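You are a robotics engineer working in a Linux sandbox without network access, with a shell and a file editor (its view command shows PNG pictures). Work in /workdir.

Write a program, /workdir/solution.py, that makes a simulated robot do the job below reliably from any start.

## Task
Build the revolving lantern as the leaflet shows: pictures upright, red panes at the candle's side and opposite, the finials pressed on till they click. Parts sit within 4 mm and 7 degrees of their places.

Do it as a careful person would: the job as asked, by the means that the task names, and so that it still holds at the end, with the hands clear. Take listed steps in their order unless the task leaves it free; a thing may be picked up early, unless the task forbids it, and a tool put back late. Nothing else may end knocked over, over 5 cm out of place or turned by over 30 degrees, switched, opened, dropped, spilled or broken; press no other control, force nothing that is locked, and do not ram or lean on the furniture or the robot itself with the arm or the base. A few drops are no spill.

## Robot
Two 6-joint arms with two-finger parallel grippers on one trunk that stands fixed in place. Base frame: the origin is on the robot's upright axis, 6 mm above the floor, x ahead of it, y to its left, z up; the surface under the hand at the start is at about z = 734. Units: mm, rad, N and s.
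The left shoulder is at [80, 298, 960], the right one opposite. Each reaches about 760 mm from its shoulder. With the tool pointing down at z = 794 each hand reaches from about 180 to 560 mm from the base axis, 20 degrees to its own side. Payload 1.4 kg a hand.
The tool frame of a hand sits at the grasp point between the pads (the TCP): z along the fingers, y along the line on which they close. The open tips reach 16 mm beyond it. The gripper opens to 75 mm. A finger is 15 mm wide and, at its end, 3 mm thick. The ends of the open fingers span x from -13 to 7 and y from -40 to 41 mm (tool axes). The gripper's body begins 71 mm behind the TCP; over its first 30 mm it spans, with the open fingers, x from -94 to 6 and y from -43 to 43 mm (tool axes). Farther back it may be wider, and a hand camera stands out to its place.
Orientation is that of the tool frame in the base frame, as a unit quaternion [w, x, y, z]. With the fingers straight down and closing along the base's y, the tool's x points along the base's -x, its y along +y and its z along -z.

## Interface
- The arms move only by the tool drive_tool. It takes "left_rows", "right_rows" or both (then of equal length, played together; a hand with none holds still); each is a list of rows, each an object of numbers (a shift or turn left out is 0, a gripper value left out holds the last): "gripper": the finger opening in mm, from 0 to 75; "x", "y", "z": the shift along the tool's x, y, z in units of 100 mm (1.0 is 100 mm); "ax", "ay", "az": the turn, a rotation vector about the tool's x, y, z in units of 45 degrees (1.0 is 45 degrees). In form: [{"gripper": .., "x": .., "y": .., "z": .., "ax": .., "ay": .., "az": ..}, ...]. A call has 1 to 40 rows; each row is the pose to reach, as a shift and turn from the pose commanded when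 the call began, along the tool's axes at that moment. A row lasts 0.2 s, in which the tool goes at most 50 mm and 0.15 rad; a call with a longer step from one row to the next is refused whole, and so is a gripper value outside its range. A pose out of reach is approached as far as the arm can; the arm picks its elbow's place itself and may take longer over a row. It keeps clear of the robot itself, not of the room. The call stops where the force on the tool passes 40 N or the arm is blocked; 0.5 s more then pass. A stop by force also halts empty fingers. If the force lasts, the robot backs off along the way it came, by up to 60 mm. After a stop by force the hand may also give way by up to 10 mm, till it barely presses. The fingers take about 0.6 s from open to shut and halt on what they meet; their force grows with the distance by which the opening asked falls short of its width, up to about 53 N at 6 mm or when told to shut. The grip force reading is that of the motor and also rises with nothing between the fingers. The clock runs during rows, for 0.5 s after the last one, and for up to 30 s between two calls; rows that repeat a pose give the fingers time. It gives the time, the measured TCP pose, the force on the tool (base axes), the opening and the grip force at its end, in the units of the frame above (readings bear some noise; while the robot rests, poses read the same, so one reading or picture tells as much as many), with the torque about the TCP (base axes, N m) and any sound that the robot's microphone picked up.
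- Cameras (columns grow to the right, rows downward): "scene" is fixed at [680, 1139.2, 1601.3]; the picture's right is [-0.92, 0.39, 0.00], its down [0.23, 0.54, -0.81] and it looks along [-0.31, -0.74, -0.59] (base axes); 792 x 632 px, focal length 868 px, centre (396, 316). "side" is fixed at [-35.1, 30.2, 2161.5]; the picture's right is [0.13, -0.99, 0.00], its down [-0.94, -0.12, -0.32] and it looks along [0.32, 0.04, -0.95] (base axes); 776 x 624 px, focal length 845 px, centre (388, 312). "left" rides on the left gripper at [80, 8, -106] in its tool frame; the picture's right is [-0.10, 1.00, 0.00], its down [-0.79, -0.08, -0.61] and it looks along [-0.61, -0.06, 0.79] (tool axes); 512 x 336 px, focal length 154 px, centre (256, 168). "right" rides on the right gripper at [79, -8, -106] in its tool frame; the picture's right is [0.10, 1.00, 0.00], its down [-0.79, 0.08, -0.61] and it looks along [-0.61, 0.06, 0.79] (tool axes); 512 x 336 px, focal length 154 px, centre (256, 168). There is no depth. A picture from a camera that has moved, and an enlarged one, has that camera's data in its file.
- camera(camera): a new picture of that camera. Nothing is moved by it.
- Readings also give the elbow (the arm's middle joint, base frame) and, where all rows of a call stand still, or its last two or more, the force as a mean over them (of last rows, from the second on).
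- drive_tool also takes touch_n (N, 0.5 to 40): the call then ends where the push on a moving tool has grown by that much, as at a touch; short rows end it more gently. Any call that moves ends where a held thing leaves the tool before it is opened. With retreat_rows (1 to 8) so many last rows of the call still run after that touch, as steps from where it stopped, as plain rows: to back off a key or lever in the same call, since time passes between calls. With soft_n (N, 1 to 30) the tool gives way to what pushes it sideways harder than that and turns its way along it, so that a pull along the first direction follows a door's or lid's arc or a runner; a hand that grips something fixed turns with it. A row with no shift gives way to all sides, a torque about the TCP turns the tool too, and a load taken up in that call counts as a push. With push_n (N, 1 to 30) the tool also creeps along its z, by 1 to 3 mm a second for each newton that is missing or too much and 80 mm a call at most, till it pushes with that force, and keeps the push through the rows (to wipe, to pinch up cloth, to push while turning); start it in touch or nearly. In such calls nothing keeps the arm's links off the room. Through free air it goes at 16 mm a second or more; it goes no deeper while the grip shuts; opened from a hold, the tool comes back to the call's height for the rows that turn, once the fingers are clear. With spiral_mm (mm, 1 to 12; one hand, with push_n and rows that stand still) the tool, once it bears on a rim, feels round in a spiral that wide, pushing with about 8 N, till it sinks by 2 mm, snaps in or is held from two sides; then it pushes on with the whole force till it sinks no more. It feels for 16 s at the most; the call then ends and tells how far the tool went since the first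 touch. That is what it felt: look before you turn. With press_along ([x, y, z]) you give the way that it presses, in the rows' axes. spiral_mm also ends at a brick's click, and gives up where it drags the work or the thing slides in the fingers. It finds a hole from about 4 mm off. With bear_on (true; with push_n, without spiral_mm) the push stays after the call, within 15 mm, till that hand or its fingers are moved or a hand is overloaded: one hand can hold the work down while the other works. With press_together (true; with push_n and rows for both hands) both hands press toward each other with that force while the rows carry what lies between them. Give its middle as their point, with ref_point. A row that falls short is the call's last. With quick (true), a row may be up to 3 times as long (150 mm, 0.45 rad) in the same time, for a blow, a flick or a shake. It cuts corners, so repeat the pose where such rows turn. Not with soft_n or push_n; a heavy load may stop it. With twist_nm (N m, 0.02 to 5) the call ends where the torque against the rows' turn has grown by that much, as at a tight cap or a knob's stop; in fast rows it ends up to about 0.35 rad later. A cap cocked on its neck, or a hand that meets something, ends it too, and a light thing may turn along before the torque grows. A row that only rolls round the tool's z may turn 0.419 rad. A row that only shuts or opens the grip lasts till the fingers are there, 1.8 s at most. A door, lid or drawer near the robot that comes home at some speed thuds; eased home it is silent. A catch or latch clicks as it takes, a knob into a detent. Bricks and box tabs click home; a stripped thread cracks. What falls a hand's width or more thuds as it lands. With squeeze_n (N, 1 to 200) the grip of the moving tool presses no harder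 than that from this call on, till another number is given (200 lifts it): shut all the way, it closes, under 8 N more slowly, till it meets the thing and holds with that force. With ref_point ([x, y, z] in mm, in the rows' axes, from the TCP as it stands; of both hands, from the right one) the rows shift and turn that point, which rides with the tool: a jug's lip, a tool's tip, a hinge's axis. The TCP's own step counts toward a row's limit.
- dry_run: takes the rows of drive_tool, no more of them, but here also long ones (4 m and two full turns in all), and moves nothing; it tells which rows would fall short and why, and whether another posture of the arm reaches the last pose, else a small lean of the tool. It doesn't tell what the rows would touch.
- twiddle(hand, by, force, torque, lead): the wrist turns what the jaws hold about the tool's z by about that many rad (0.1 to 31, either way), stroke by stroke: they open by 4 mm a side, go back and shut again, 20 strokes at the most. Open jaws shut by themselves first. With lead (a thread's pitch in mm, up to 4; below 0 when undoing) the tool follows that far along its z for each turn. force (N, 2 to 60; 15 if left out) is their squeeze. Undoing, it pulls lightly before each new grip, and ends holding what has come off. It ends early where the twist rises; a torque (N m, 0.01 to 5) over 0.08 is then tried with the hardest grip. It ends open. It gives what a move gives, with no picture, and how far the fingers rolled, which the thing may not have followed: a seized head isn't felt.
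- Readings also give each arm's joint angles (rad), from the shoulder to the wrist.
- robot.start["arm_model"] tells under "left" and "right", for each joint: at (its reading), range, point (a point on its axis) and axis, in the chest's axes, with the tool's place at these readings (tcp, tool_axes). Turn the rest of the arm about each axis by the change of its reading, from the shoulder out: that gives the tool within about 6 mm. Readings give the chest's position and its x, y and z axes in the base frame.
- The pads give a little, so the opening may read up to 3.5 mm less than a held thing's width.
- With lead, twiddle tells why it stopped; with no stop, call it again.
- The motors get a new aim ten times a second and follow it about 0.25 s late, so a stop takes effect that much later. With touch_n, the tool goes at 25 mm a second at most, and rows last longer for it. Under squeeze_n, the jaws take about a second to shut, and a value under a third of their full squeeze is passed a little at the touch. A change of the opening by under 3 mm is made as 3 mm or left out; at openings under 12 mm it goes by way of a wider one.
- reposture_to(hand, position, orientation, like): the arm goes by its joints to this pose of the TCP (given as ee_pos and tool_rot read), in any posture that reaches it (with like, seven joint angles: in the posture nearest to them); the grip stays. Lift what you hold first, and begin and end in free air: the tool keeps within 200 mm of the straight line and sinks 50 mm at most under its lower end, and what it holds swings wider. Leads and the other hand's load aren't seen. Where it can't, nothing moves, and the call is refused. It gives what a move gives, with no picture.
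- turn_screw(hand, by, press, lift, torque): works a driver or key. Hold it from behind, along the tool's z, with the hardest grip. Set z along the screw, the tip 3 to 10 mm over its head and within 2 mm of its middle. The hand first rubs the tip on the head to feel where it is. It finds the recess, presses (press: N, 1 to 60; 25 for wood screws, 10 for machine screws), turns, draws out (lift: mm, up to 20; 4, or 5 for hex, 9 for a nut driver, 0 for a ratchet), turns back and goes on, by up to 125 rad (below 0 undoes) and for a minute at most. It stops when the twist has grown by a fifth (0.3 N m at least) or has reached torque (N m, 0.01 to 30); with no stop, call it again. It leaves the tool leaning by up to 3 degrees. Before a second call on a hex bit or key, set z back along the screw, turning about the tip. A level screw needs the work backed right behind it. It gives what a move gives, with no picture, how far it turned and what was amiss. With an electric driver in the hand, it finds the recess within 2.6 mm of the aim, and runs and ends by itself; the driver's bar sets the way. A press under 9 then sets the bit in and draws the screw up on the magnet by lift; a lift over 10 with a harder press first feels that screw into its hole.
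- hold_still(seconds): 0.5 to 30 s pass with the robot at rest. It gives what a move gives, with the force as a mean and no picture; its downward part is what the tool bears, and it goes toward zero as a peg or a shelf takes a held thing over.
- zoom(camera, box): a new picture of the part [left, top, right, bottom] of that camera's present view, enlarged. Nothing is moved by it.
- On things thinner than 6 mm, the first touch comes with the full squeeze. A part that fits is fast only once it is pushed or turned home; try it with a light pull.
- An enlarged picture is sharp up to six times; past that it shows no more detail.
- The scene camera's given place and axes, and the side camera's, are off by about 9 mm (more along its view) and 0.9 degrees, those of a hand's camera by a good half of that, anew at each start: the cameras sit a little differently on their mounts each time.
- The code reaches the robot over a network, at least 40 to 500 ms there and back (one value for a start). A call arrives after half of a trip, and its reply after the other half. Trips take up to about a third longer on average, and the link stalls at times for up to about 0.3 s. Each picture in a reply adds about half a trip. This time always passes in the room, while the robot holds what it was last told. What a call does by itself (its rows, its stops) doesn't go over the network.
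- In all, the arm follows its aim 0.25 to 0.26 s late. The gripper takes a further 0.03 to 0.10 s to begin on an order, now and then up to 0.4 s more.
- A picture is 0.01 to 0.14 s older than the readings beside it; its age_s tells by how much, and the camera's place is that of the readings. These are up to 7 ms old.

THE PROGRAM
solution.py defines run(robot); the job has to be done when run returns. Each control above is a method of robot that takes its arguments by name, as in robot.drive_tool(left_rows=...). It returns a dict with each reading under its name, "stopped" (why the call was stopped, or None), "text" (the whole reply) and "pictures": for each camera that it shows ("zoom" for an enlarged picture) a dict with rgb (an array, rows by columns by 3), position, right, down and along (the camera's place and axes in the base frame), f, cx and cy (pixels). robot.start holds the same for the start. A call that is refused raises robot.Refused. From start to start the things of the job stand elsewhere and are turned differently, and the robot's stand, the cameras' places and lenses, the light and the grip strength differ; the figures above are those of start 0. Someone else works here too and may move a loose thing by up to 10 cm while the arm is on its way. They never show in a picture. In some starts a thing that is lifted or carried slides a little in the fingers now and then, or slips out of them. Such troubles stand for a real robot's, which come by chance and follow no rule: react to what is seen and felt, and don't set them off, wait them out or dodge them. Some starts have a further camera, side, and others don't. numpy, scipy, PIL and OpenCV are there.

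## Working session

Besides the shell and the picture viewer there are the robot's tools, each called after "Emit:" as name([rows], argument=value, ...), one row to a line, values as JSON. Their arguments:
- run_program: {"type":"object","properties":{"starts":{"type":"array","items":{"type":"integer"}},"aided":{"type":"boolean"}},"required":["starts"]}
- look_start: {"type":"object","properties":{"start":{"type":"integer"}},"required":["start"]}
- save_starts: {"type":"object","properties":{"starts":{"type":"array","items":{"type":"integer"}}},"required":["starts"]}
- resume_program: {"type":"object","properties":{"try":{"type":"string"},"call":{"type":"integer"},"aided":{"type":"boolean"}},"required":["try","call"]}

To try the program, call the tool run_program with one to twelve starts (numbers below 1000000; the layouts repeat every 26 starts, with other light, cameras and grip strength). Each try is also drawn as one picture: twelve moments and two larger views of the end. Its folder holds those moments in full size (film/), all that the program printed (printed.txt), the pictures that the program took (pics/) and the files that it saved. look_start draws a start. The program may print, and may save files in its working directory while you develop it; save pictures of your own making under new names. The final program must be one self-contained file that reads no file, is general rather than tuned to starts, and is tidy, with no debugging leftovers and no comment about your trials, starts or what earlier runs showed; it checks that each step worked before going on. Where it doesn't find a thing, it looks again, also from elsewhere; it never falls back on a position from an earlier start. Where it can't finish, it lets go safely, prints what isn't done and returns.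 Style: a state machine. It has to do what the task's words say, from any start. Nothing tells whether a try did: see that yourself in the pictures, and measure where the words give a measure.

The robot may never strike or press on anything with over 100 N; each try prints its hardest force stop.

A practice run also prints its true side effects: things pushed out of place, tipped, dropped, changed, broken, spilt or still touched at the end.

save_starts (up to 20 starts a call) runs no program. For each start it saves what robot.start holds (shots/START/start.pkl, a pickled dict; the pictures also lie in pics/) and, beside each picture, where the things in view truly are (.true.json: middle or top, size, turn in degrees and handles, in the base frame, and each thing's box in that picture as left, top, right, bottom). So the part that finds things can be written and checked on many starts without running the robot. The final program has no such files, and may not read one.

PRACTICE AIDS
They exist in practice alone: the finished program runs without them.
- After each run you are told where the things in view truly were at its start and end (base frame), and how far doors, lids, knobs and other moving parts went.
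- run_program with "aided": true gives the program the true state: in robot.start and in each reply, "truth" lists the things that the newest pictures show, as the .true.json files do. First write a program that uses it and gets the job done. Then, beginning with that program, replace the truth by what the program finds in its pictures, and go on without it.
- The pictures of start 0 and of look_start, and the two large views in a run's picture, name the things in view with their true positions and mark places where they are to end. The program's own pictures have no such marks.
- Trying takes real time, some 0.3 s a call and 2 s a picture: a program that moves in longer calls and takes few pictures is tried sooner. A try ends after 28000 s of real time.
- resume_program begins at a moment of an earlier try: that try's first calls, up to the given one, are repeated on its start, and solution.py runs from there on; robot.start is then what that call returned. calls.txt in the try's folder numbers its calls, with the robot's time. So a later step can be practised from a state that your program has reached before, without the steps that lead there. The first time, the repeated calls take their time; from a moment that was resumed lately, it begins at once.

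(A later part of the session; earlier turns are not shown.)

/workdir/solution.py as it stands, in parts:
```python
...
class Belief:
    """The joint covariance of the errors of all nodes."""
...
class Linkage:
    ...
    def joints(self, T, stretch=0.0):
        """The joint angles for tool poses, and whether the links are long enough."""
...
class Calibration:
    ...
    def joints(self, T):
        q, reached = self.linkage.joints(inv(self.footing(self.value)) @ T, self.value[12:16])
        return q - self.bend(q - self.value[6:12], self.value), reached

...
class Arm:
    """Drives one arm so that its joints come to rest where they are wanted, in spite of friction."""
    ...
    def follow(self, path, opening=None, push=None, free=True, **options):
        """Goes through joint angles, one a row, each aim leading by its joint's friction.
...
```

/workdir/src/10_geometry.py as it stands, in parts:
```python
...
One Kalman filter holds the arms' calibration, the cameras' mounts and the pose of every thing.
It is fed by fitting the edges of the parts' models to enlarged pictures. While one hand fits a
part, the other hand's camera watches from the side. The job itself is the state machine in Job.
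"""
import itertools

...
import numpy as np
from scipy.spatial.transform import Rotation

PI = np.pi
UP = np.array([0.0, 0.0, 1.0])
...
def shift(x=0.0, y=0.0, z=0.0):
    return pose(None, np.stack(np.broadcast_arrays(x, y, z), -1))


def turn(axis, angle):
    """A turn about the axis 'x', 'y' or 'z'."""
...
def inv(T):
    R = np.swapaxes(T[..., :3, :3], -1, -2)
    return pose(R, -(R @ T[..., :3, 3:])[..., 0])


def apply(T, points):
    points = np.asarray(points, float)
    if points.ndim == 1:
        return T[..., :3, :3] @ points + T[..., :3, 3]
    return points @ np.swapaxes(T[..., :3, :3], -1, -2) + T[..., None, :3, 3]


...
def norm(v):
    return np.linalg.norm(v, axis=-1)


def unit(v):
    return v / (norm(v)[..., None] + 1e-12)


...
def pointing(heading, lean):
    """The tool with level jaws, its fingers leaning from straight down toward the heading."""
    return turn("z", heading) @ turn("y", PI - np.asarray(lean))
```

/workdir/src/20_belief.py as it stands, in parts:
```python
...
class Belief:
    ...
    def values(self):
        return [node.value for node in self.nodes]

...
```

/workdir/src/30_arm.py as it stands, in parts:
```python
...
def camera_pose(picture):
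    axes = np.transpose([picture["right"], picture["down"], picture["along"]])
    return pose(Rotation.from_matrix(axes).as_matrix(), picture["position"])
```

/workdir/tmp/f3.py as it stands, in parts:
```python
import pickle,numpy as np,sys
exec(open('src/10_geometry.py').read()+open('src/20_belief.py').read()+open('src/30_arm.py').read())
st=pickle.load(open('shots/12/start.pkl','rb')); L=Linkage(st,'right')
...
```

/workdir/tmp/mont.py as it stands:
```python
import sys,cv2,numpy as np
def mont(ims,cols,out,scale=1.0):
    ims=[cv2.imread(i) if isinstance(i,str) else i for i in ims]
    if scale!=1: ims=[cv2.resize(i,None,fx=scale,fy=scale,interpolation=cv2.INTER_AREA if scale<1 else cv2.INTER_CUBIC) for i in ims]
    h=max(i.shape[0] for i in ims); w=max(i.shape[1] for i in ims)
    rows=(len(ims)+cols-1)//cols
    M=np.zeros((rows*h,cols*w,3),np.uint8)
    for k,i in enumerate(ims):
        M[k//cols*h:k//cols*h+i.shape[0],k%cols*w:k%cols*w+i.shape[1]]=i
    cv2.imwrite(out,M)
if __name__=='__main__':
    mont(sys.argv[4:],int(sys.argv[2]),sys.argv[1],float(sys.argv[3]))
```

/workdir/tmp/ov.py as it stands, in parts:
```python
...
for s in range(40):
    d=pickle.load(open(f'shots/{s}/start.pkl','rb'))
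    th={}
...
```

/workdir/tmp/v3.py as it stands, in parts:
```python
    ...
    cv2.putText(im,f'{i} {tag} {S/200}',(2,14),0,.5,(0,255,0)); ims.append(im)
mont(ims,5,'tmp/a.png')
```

```bash
cd /workdir
cat > tmp/o1.py <<'E'
import pickle,sys,json
sys.path.insert(0,'tmp'); from mont import mont
exec(open('src/10_geometry.py').read()+open('src/20_belief.py').read()+open('src/30_arm.py').read())
ims=[]
for s in map(int,sys.argv[1:]):
    st=pickle.load(open(f'shots/{s}/start.pkl','rb')); p=st['pictures']['side']
    z=json.load(open(f'shots/{s}/pics/000_side.true.json'))['things'][0]['foot_top_z'][0]
    X,Y=np.meshgrid(np.arange(950,100,-2.6),np.arange(680,-560,-2.6),indexing='ij')
    C=apply(inv(camera_pose(p)),np.stack([X,Y,0*X+z],-1).reshape(-1,3)).reshape(X.shape+(3,))
    uv=(C[...,:2]/C[...,2:]*p['f']+[p['cx'],p['cy']]).astype(np.float32)
    im=cv2.remap(p['rgb'][...,::-1].copy(),uv,None,cv2.INTER_LINEAR); cv2.putText(im,str(s),(5,20),0,.7,(0,255,255),2); ims.append(im)
mont(ims,4,'tmp/a.png')
E
python3 tmp/o1.py 0 1 2 3 4 5 6 7 8 9 10 11 12 13 14 15
```

```text
(no output)
```

View /workdir/tmp/a.png

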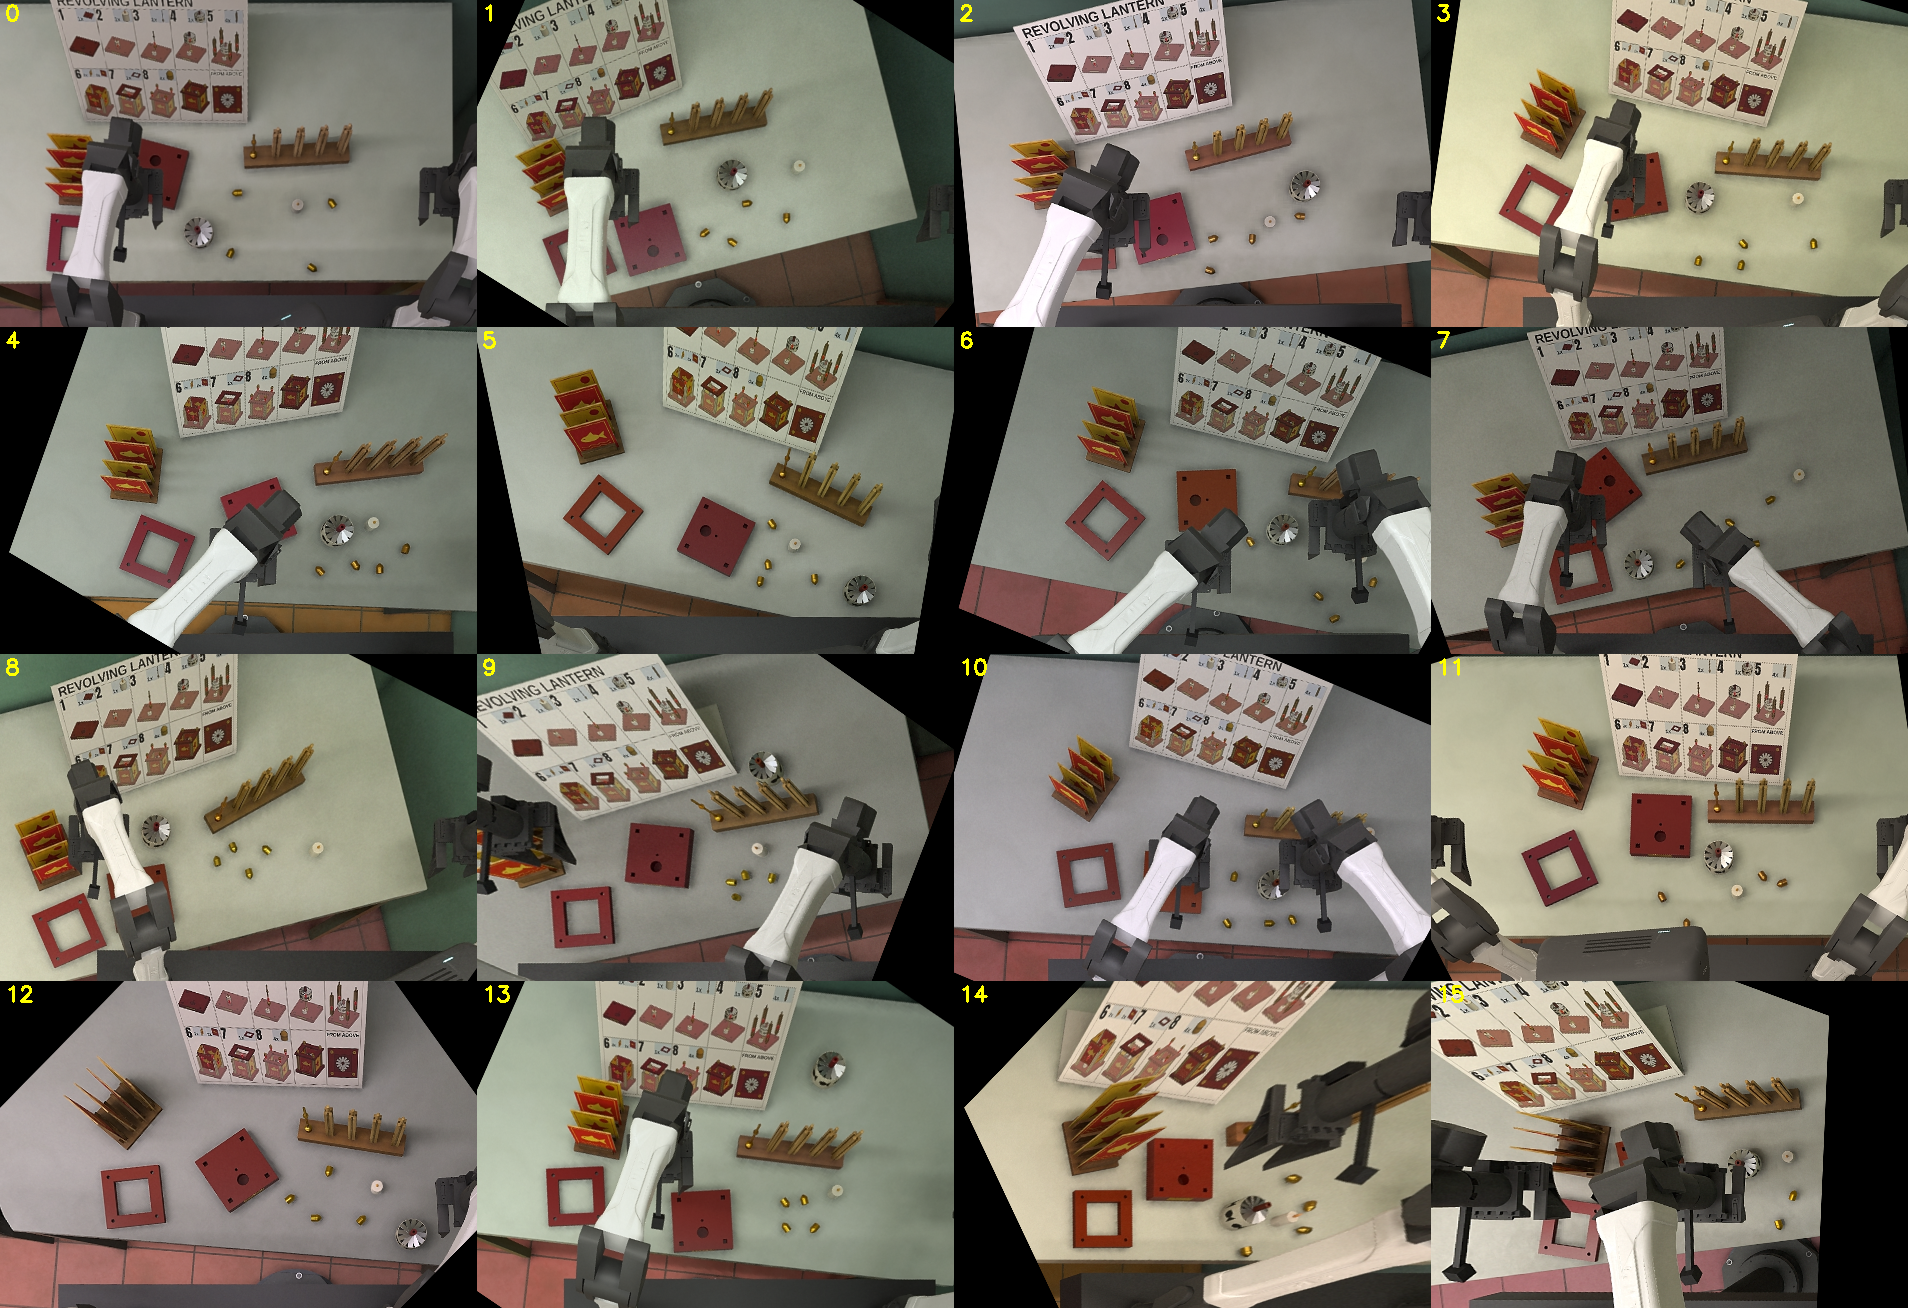

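```bash
cd /workdir && cat > tmp/o2.py <<'E'
import pickle,sys,cv2
sys.path.insert(0,'tmp'); from mont import mont
ims=[]
for r in ('006','007'):
    st,log=pickle.load(open(f'runs/{r}_start20/log.pkl','rb'))
    print(r,len(log),list(log[0].keys()) if isinstance(log[0],dict) else type(log[0]))
    for i,e in enumerate(log):
        p=e['pic'] if 'pic' in e else e.get('p',e)
        im=cv2.resize(p['rgb'][...,::-1],(256,168),interpolation=cv2.INTER_AREA); cv2.putText(im,f'{r}:{i}',(3,14),0,.5,(0,255,255),1); ims.append(im)
mont(ims,7,'tmp/a.png')
E
python3 tmp/o2.py; ls runs/003_start0/pics
```

```text
000_left.json
000_left.png
000_right.json
000_right.png
000_scene.json
000_scene.png
000_side.json
000_side.png
001_zoom.json
001_zoom.png
002_zoom.json
002_zoom.png
003_zoom.json
003_zoom.png
004_zoom.json
004_zoom.png
005_zoom.json
005_zoom.png
006_zoom.json
006_zoom.png
007_zoom.json
007_zoom.png
008_zoom.json
008_zoom.png
009_zoom.json
009_zoom.png
011_zoom.json
011_zoom.png
012_zoom.json
012_zoom.png
013_zoom.json
013_zoom.png
014_zoom.json
014_zoom.png
015_zoom.json
015_zoom.png
016_zoom.json
016_zoom.pngTraceback (most recent call last):
  File "/workdir/tmp/o2.py", line 5, in <module>
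    st,log=pickle.load(open(f'runs/{r}_start20/log.pkl','rb'))
    ^^^^^^
ValueError: too many values to unpack (expected 2)
```

View /workdir/tmp/a.png

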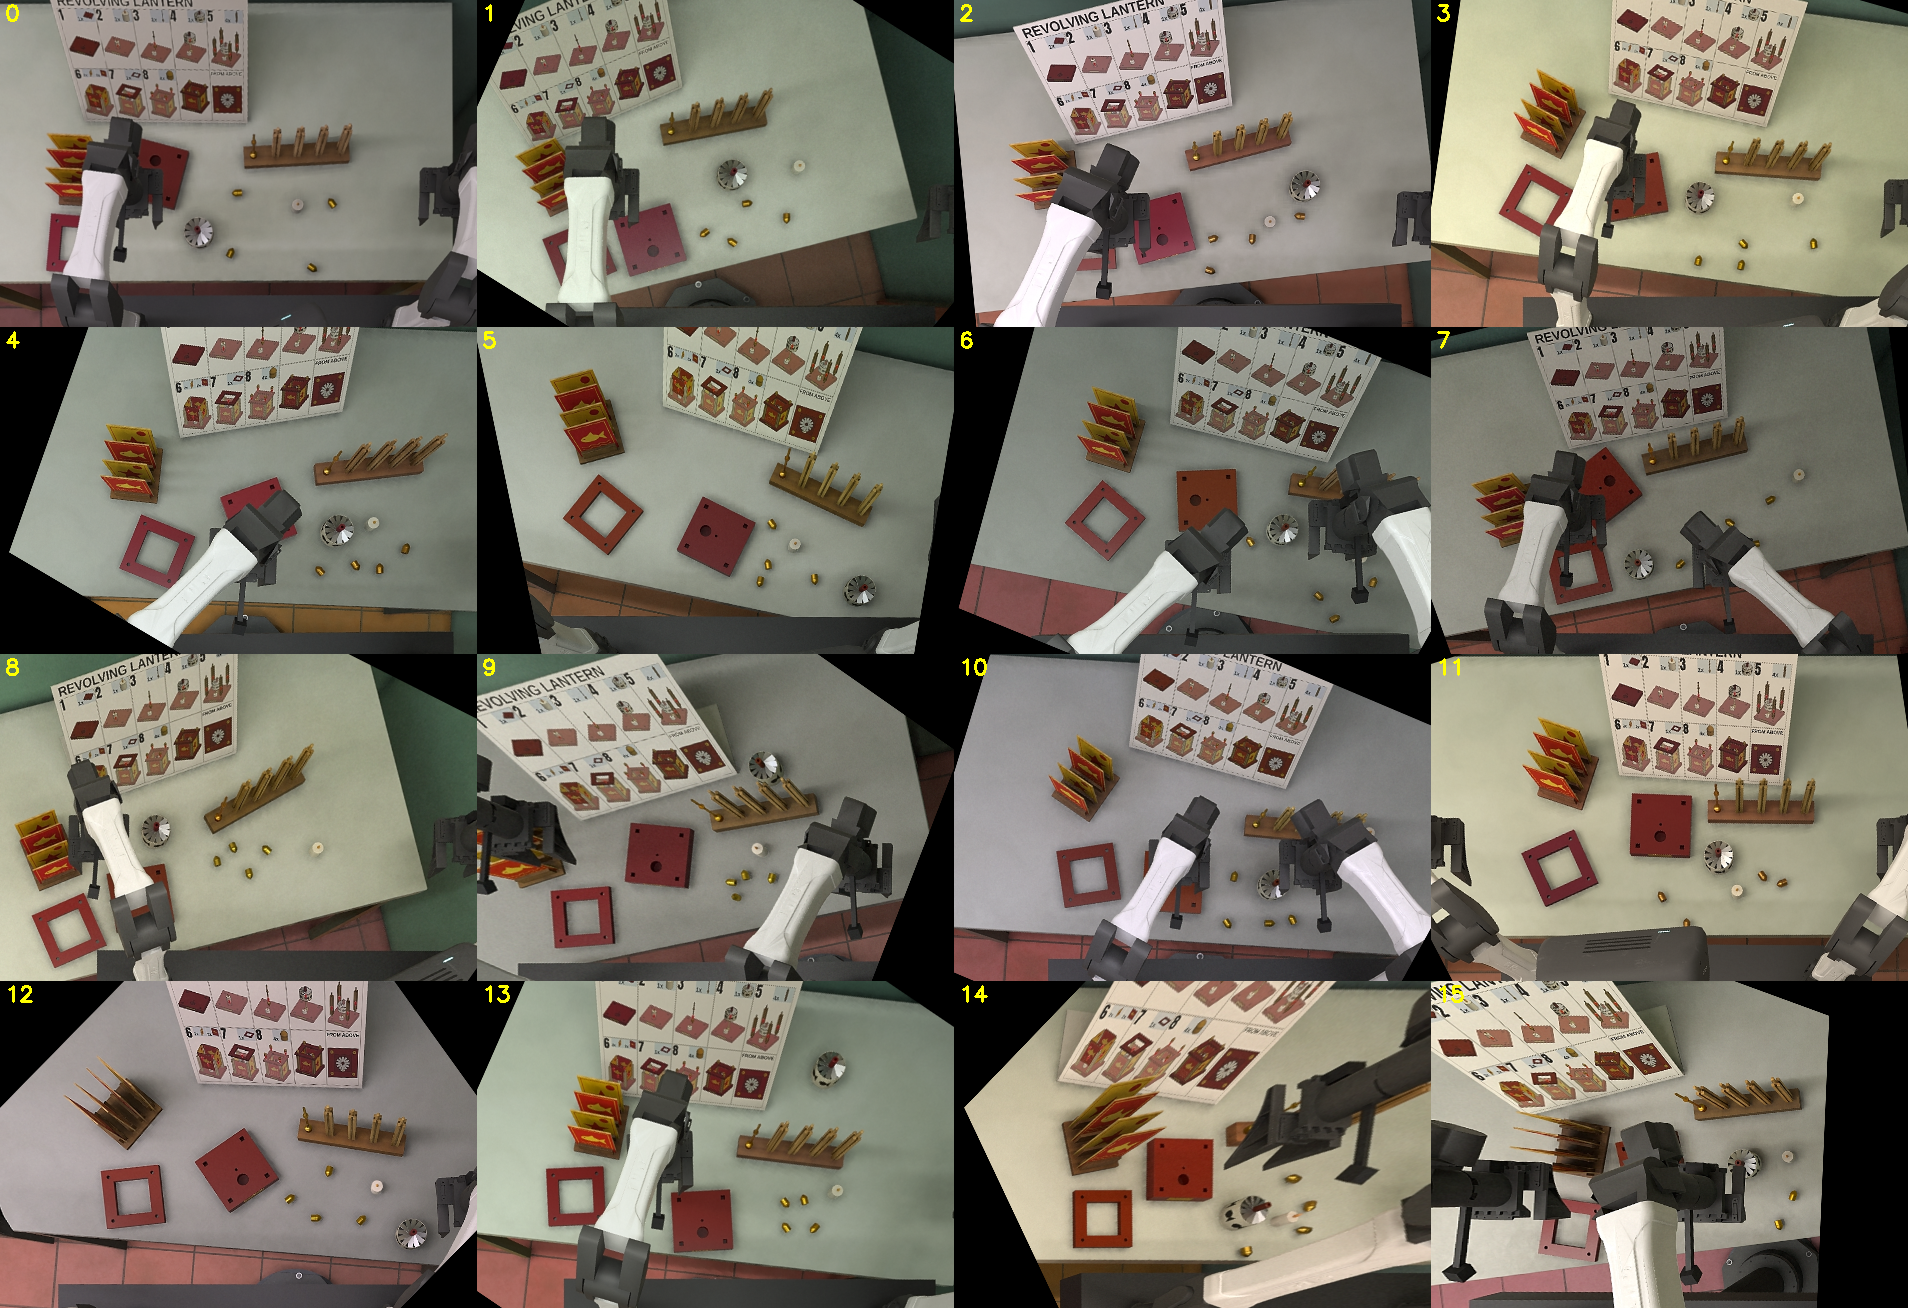

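```bash
cd /workdir && cat tmp/v3.py; python3 - <<'E'
import pickle
for r in ('006','007'):
    log=pickle.load(open(f'runs/{r}_start20/log.pkl','rb'))
    print(type(log),len(log), [type(x) for x in log[:3]], [ (type(y) if not isinstance(y,(str,int)) else y) for y in log[1]][:8])
E
```

```text
import pickle,sys,cv2,numpy as np,glob
sys.path+=['tmp','src']
from mont import mont
from vis0 import *
pics=pickle.load(open(sorted(glob.glob('runs/*/log.pkl'))[-1],'rb'))
ims=[]
for i,(tag,p,C,P,tr) in enumerate(pics):
    v=View(p); d=P-C[:3,3]; d/=np.linalg.norm(d); r=np.cross(d,[0,0,1]); r/=np.linalg.norm(r); dn=np.cross(d,r)
    S=25 if tag in('finial','ptop') else 55 if tag in('wheel','frame') else 30
    g=(np.mgrid[0:400,0:400]-199.5)/200*S
    uv=v.px(apply(inv(C),P+g[1][...,None]*r+g[0][...,None]*dn)).astype(np.float32)
    im=cv2.remap(p['rgb'][:,:,::-1].copy(),uv[...,0],uv[...,1],cv2.INTER_CUBIC); im=(255*(im/255)**.75).astype(np.uint8)
    cv2.putText(im,f'{i} {tag} {S/200}',(2,14),0,.5,(0,255,0)); ims.append(im)
mont(ims,5,'tmp/a.png')
<class 'tuple'> 3 [<class 'dict'>, <class 'list'>, <class 'list'>] [<class 'tuple'>, <class 'tuple'>, <class 'tuple'>, <class 'tuple'>, <class 'tuple'>, <class 'tuple'>, <class 'tuple'>, <class 'tuple'>]
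<class 'list'> 15 [<class 'tuple'>, <class 'tuple'>, <class 'tuple'>] ['finial', <class 'dict'>, <class 'numpy.ndarray'>, <class 'numpy.ndarray'>, <class 'list'>]
```

```bash
cd /workdir && cat > tmp/o2.py <<'E'
import pickle,sys,cv2
sys.path.insert(0,'tmp'); from mont import mont
ims=[]
a=pickle.load(open(f'runs/006_start20/log.pkl','rb')); b=pickle.load(open(f'runs/007_start20/log.pkl','rb'))
for r,log in (('6a',a[1]),('6b',a[2]),('7',b)):
    for i,e in enumerate(log):
        p=[x for x in e if isinstance(x,dict) and 'rgb' in x]
        if not p: continue
        im=cv2.resize(p[0]['rgb'][...,::-1],(256,168),interpolation=cv2.INTER_AREA); cv2.putText(im,f'{r}:{i}',(3,14),0,.5,(0,255,255),1); ims.append(im)
print(len(ims));mont(ims,6,'tmp/b.png')
E
python3 tmp/o2.py
```

```text
31
```

View /workdir/tmp/b.png

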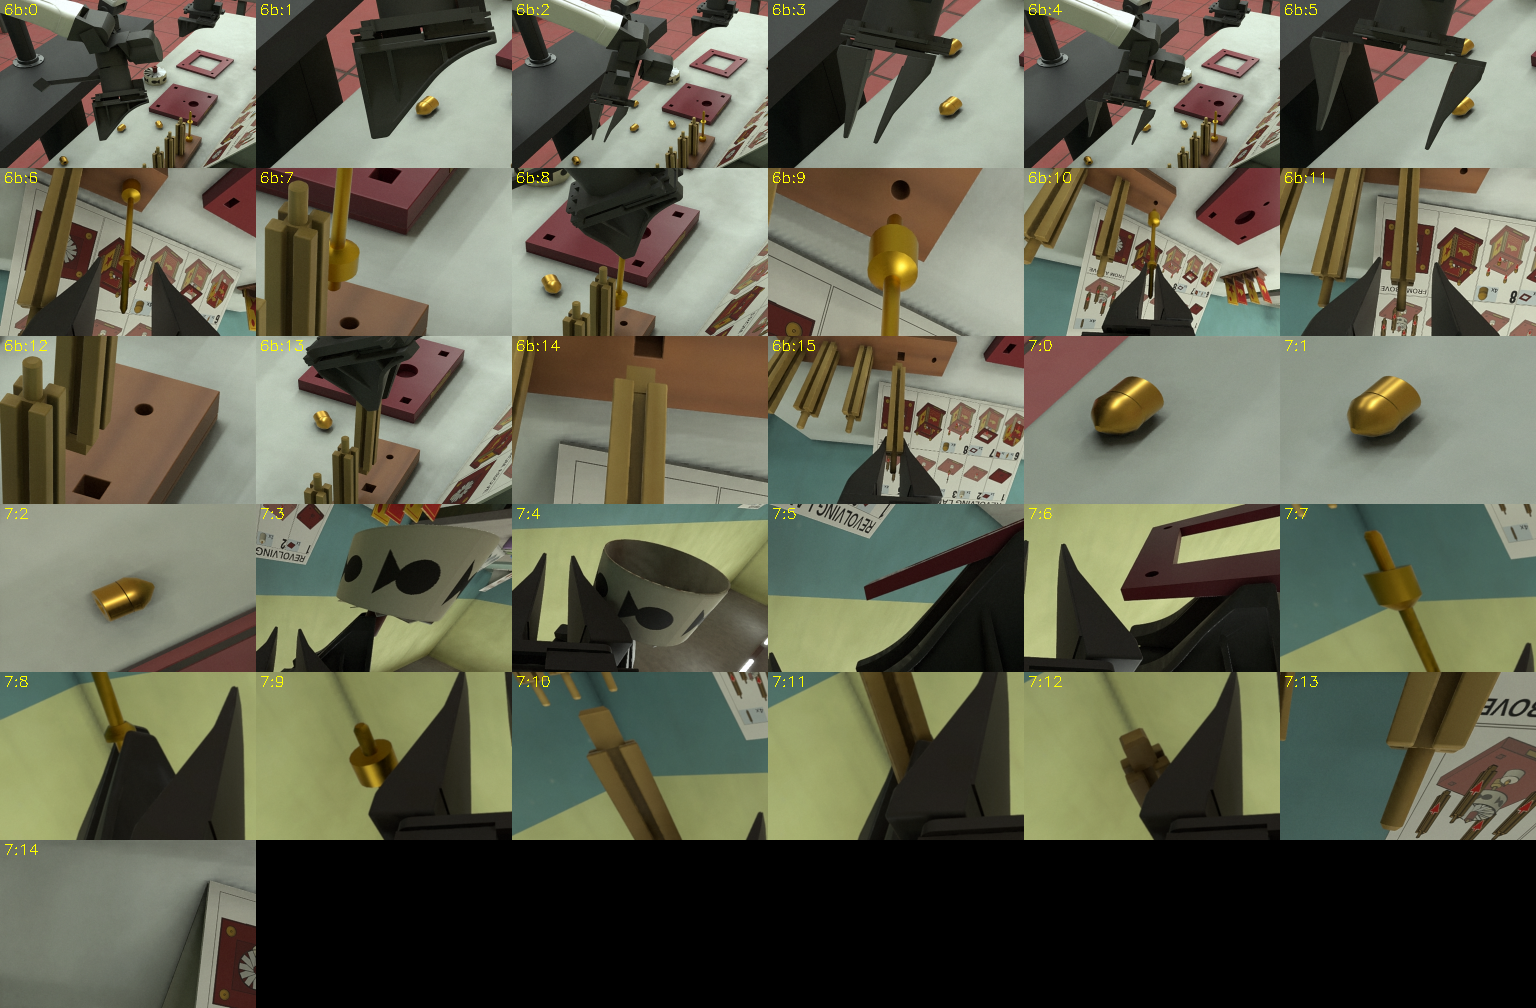

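```bash
cd /workdir && python3 tmp/mont.py tmp/a.png 5 0.48 runs/003_start0/pics/0*_zoom.png && python3 - <<'E'
import pickle,sys,cv2
sys.path.insert(0,'tmp'); from mont import mont
st,log=pickle.load(open('runs/005_start20/log.pkl','rb'))
g=[e for e in log if 'g' in e]; print(len(g),[ (k,type(v).__name__) for k,v in g[0].items()],[ (k,type(v).__name__) for k,v in log[10].items()])
ims=[]
for e in g:
    p=[v for v in e.values() if isinstance(v,dict) and 'rgb' in v][0]; ims.append((255*(p['rgb'][...,::-1]/255)**.6).astype('uint8'))
mont(ims,4,'tmp/b.png',.8)
c=pickle.load(open('tmp/cal2.pkl','rb')); print(type(c), c.keys() if isinstance(c,dict) else len(c))
E
```

```text
8 [('h', 'str'), ('g', 'int'), ('r', 'dict'), ('z', 'dict'), ('full', 'dict')] [('h', 'str'), ('qc', 'ndarray'), ('r', 'dict'), ('z', 'dict')]Traceback (most recent call last):
  File "<stdin>", line 7, in <module>
IndexError: list index out of range
```

View /workdir/tmp/a.png

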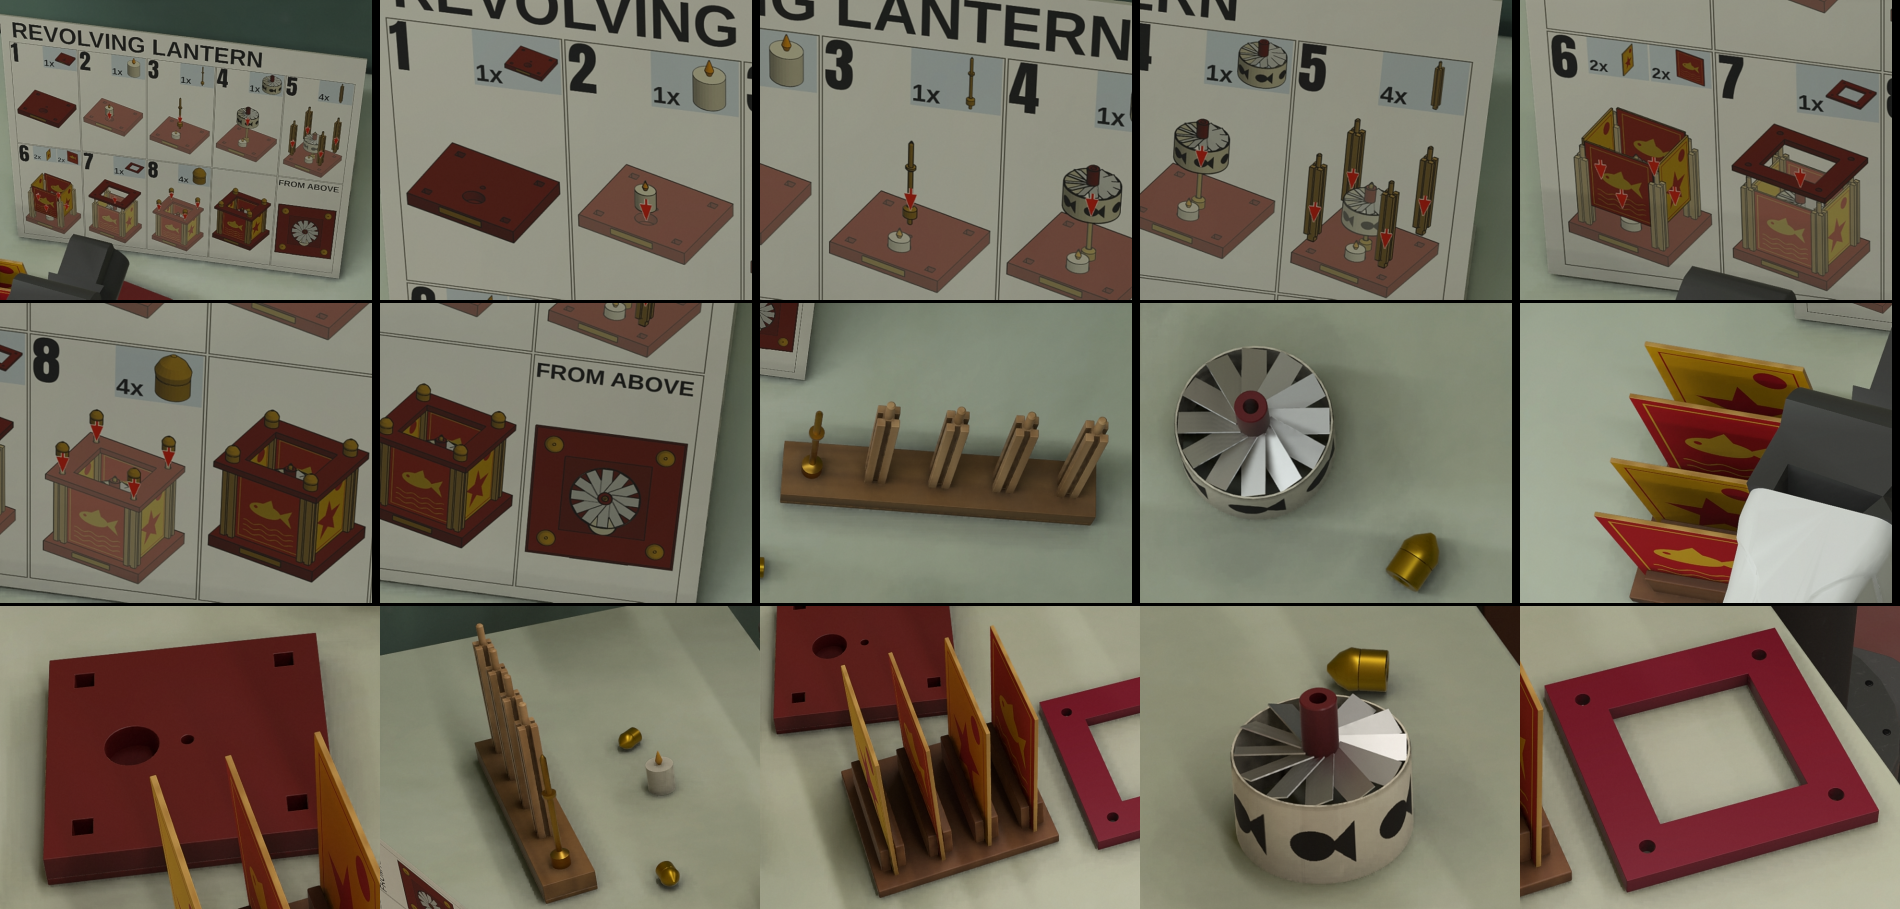

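View /workdir/tmp/b.png

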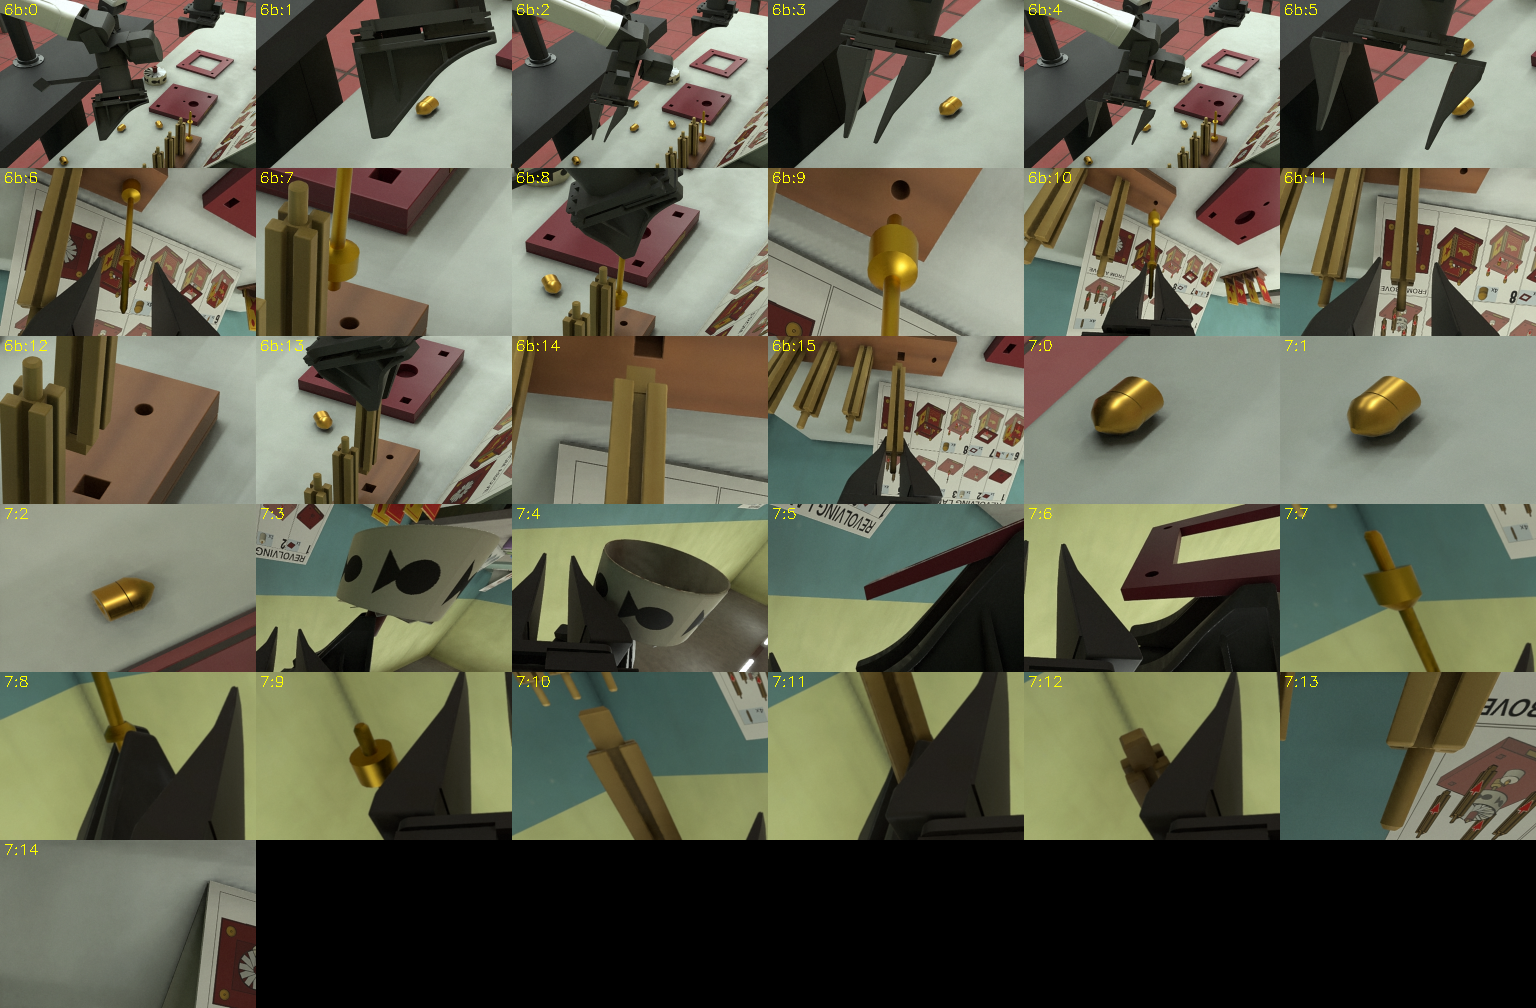

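```bash
cd /workdir && cat > src/40_shape.py <<'E'


# ---------------------------------------------------------------- shapes

class Shape:
    """A model: edges to fit, convex solids that hide things, and boxes to keep clear of."""

    STEP = 0.5

    def __init__(self):
        self.points, self.ways = np.zeros((0, 3)), np.zeros((0, 3))
        self.solids = np.zeros((0, 18, 4))
        self.cones = []
        self.corners = np.zeros((0, 3))
        self.boxes = np.zeros((0, 2, 3))
        self.probes = []

    def edge(self, a, b):
        points, ways = self.along(np.array(a, float), np.array(b, float))
        self.points, self.ways = np.vstack([self.points, points]), np.vstack([self.ways, ways])
        return self

    def along(self, a, b):
        count = max(1, int(norm(b - a) / self.STEP) - 1)
        return np.linspace(a, b, count + 2)[1:-1], np.tile(unit(b - a), (count, 1))

    def loop(self, corners):
        for a, b in zip(corners, np.roll(corners, 1, 0)):
            self.edge(a, b)
        return self

    def ring(self, x, y, z, radius):
        points = circle(radius, 0, int(2 * PI * radius / self.STEP))
        self.points = np.vstack([self.points, points + [x, y, z]])
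        self.ways = np.vstack([self.ways, np.cross(UP, points) / radius])
        return self

    def solid(self, corners):
        planes = np.unique(ConvexHull(corners).equations.round(5), axis=0)
        self.solids = np.concatenate([self.solids, np.resize(planes, (1, 18, 4))])
        self.corners = np.vstack([self.corners, corners])
        return self

    def block(self, x, y, half_x, half_y, low, high):
        foot, top = (rectangle(x, y, half_x, half_y, z) for z in (low, high))
        for a, b in zip(foot, top):
            self.edge(a, b)
        return self.loop(foot).loop(top).solid(np.vstack([foot, top]))

    def lathe(self, *profile, smooth=False):
        """A body of revolution about z, from (z, radius) pairs."""
        for z, radius in () if smooth else profile:
            self.ring(0, 0, z, radius)
        for (z0, r0), (z1, r1) in zip(profile, profile[1:]):
            if z1 > z0:
                self.solid(np.vstack([circle(r0, z0, 16), circle(r1, z1, 16)]))
                self.cones.append((z0, r0, z1, r1))
        return self

    def bulk(self, x, y, half_x, half_y, low, high):
        box = [[x, y, (low + high) / 2], [half_x, half_y, (high - low) / 2]]
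        self.boxes = np.concatenate([self.boxes, [box]])
        return self

    def looks(self, colour, points):
        """Says that a camera sees this colour in the direction of these points."""
        self.probes.append((colour, np.reshape(points, (-1, 3)).astype(float)))
        return self

    @functools.cached_property
    def middle(self):
        return (self.corners.min(0) + self.corners.max(0)) / 2

    @functools.cached_property
    def radius(self):
        return norm(self.corners - self.middle).max()

    @functools.cached_property
    def balls(self):
        """Balls (x, y, z, radius) that fill the boxes."""
        out = []
        for middle, half in self.boxes:
            radius = min(half.min(), 20)
            axes = [np.linspace(radius - h, h - radius, int((h - radius) / 8 + 1.9)) for h in half]
            out += [[*(middle + place), radius] for place in itertools.product(*axes)]
        return np.array(out)

    def edges(self, eye):
        """Points and directions of all edges, with the round bodies' outlines as seen from the eye."""
        parts = [(self.points, self.ways)]
        for z0, r0, z1, r1 in self.cones:
            cosine = (r0 + (r1 - r0) * (eye[2] - z0) / (z1 - z0)) / (norm(eye[:2]) + 1e-9)
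            for side in (-1, 1) if abs(cosine) < 1 else ():
                rim = turn("z", np.arctan2(eye[1], eye[0]) + side * np.arccos(cosine))
                parts.append(self.along(*apply(rim, [[r0, 0, z0], [r1, 0, z1]])))
        return [np.vstack(part) for part in zip(*parts)]

    def hides(self, eye, points, grow):
        """Which of the points lie behind the solids, grown by some mm."""
        hidden = behind_balls(eye, points, np.r_[self.middle, self.radius + 2][None])
        room = grow - self.solids[..., 3] - self.solids[..., :3] @ eye
        rate = np.einsum("nk,spk->nsp", points[hidden] - eye, self.solids[..., :3], optimize=True) + 1e-9
        t = room / rate
        hidden[hidden] = (np.where(rate < 0, t, 0).max(2) < np.where(rate > 0, t, 1).min(2)).any(1)
        return hidden


def rectangle(x, y, half_x, half_y, z):
    return np.array([[-1, -1, 0], [1, -1, 0], [1, 1, 0], [-1, 1, 0.0]]) * [half_x, half_y, 0] + [x, y, z]


def circle(radius, z, count):
    return apply(turn("z", np.arange(count) * 2 * PI / count), [radius, 0, z])


def behind_balls(eye, points, balls):
    rays, centres = points - eye, balls[:, :3] - eye
    reach = unit(rays) @ centres.T
    nearest = np.clip(reach, 0, norm(rays)[:, None])
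    return (norm(centres) ** 2 - 2 * nearest * reach + nearest ** 2 < balls[:, 3] ** 2).any(1)
E
sed -i 's/^import itertools$/import functools\nimport itertools/; s/^from scipy.spatial.transform import Rotation/from scipy.sparse.csgraph import dijkstra\nfrom scipy.spatial import ConvexHull\nfrom scipy.spatial.transform import Rotation/' src/10_geometry.py
cat > tmp/dim.py <<'E'
# parametric dimension fitter on fixed-camera zooms
import sys,json,pickle,glob
sys.path+=['tmp']; from mont import mont
exec(''.join(open(f).read() for f in sorted(glob.glob('src/[1-4]0_*.py'))))
class V:
    def __init__(s,p):
        s.rgb=p['rgb']; s.f=p['f']; s.c=np.array([p['cx'],p['cy']])-.5; s.told=camera_pose(p)
        s.im=cv2.GaussianBlur((s.rgb.astype(np.float32)/255)**2.2,(0,0),0.7); s.size=np.array(s.rgb.shape[1::-1])
    def px(s,P): return P[...,:2]/np.maximum(P[...,2:],1)*s.f+s.c
    def at(s,uv): return cv2.remap(s.im,uv.astype(np.float32),None,cv2.INTER_LINEAR,borderMode=cv2.BORDER_REPLICATE)
    def outline(s,bodies):
        U,N=[],[]
        for sh,T in bodies:
            P,D=sh.edges(inv(T)[:3,3]); P,D=P[::2],D[::2]; C=apply(T,P); uv=s.px(C)
            ok=(uv>2).all(1)&(uv<s.size-3).all(1)
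            for s2,T2 in bodies:
                I=inv(T2); ok[ok]&=~s2.hides(I[:3,3],apply(I,C[ok]),-.15)
            t=unit(s.px(apply(T,P+.1*D))-uv); U.append(uv[ok]); N.append(np.c_[-t[:,1],t[:,0]][ok])
        return np.vstack(U),np.vstack(N)
    def draw(s,bodies,k=1):
        im=cv2.resize((255*(s.rgb[:,:,::-1]/255)**.7).astype(np.uint8),None,fx=k,fy=k,interpolation=cv2.INTER_CUBIC)
        for p in (s.outline(bodies)[0]+.5)*k-.5: cv2.circle(im,tuple(np.round(p*16).astype(int).tolist()),6,(0,255,0),-1,cv2.LINE_AA,4)
        return im
def load(f):
    p=json.load(open(f[:-4]+'.json')); p['rgb']=cv2.imread(f)[...,::-1].copy(); return p
def ray(p,u,v):
    C=camera_pose(p); return C[:3,3],C[:3,:3]@[(u-p['cx']+.5)/p['f'],(v-p['cy']+.5)/p['f'],1]
def onplane(p,u,v,z):
    o,d=ray(p,u,v); return o+d*(z-o[2])/d[2]
E
cat > tmp/e7.py <<'E'
import pickle
def run(robot):
    out=[]; tr=robot.start['truth']; B=Belief()
    for s,y in (('left',600),('right',-600)):
        a=Arm(robot,B,s); a.follow([a.joints(shift(100,y,1080)@pointing(np.sign(y)*1.4,0))[0]])
    def mid(n): return np.mean([t['centre'] for t in tr if t['name']==n][:None if n in('lantern pane','lantern post') else 1],0)
    for cam in ('scene','side'):
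        p=robot.start['pictures'][cam]; h,w=p['rgb'].shape[:2]
        out.append((cam,'all',robot.camera(camera=cam)['pictures'][cam]))
        for n,r in (('lantern pane',110),('lantern post',170),('battery candle',50),('spindle',85),('vane wheel',60),('lantern base',110)):
            c=apply(inv(camera_pose(p)),mid(n)); u=c[:2]/c[2]*p['f']+[p['cx'],p['cy']]; k=r/c[2]*p['f']*np.array([w/h,1]); u=np.clip(u,k,[w,h]-k)
            out.append((cam,n,robot.zoom(camera=cam,box=[int(x) for x in np.r_[u-k,u+k]])['pictures']['zoom']))
    pickle.dump((tr,out),open('log.pkl','wb'))
E
cat src/[1-3]0_*.py tmp/e7.py > solution.py; cat runs/003_start0/pics/013_zoom.json; sed -n 1,25p tmp/c6.py; sed -n 1,12p tmp/c4.py
```

```text
{"position": [680.0, 1139.2, 1601.3], "right": [-0.9218, 0.3877, 0.0], "down": [0.229, 0.5444, -0.807], "along": [-0.3129, -0.7439, -0.5906], "f": 3048.4, "cx": 1066.6, "cy": 407.3, "age_s": 0.036}import pickle,sys,cv2,numpy as np,time
sys.path+=['tmp','src']
from vis0 import *
np.set_printoptions(linewidth=220,suppress=True,precision=2)
res=pickle.load(open('tmp/cal2.pkl','rb'))
for s,h,mp in ((14,'right',[-1.8,5.6,2.5,.002,-.004,.0005]),(20,'left',[.65,1,-11.7,.001,.002,0])):
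    st,B,out=res[s]; K=Kin(st,h); O=[o for o in out if o['h']==h]; X=O[0]['X']@twist(np.array(mp))
    print(K.at)
    for o in sorted(O,key=lambda o:o['q'][2])[::2]:
        q=np.array(o['r'][h+'_joint angles'])[J]
        T=B@inv(o['T'])@inv(X); R=K.fk(q)
        print(q,'dp',(T[:3,3]-R[:3,3]).round(1),'dq',((K.ik(T,q)[0]-q)*1000).round(0),'rot',(rotv(T[:3,:3]@R[:3,:3].T)*1000).round(0),'told-fk',(o['told'][:3,3]-(R@O[0]['X'])[:3,3]).round(1))
import pickle,sys,cv2,numpy as np,time
sys.path+=['tmp','src']
from vis0 import *
from scipy.optimize import least_squares,minimize
from scipy.linalg import block_diag
np.set_printoptions(linewidth=220,suppress=True,precision=2)
res=pickle.load(open('tmp/cal2.pkl','rb'))
G=dict(off=(3,.01),ow=(3,.03),mp=(3,5),mr=(3,.006),bp=(3,1),br=(3,.003),sp=(3,3),ll=(2,.005),sr=(3,.003),l1=(3,1),l2=(3,1),l3=(3,1),sag=(6,.01),bl=(6,.002),fr=(6,.1),gain=(6,.005),tw=(9,.003),gs=(6,.002))
ix={};n=0
for k,(m,_) in G.items(): ix[k]=slice(n,n+m); n+=m
sig0=np.concatenate([[s]*m for m,s in G.values()])
D=[]
```

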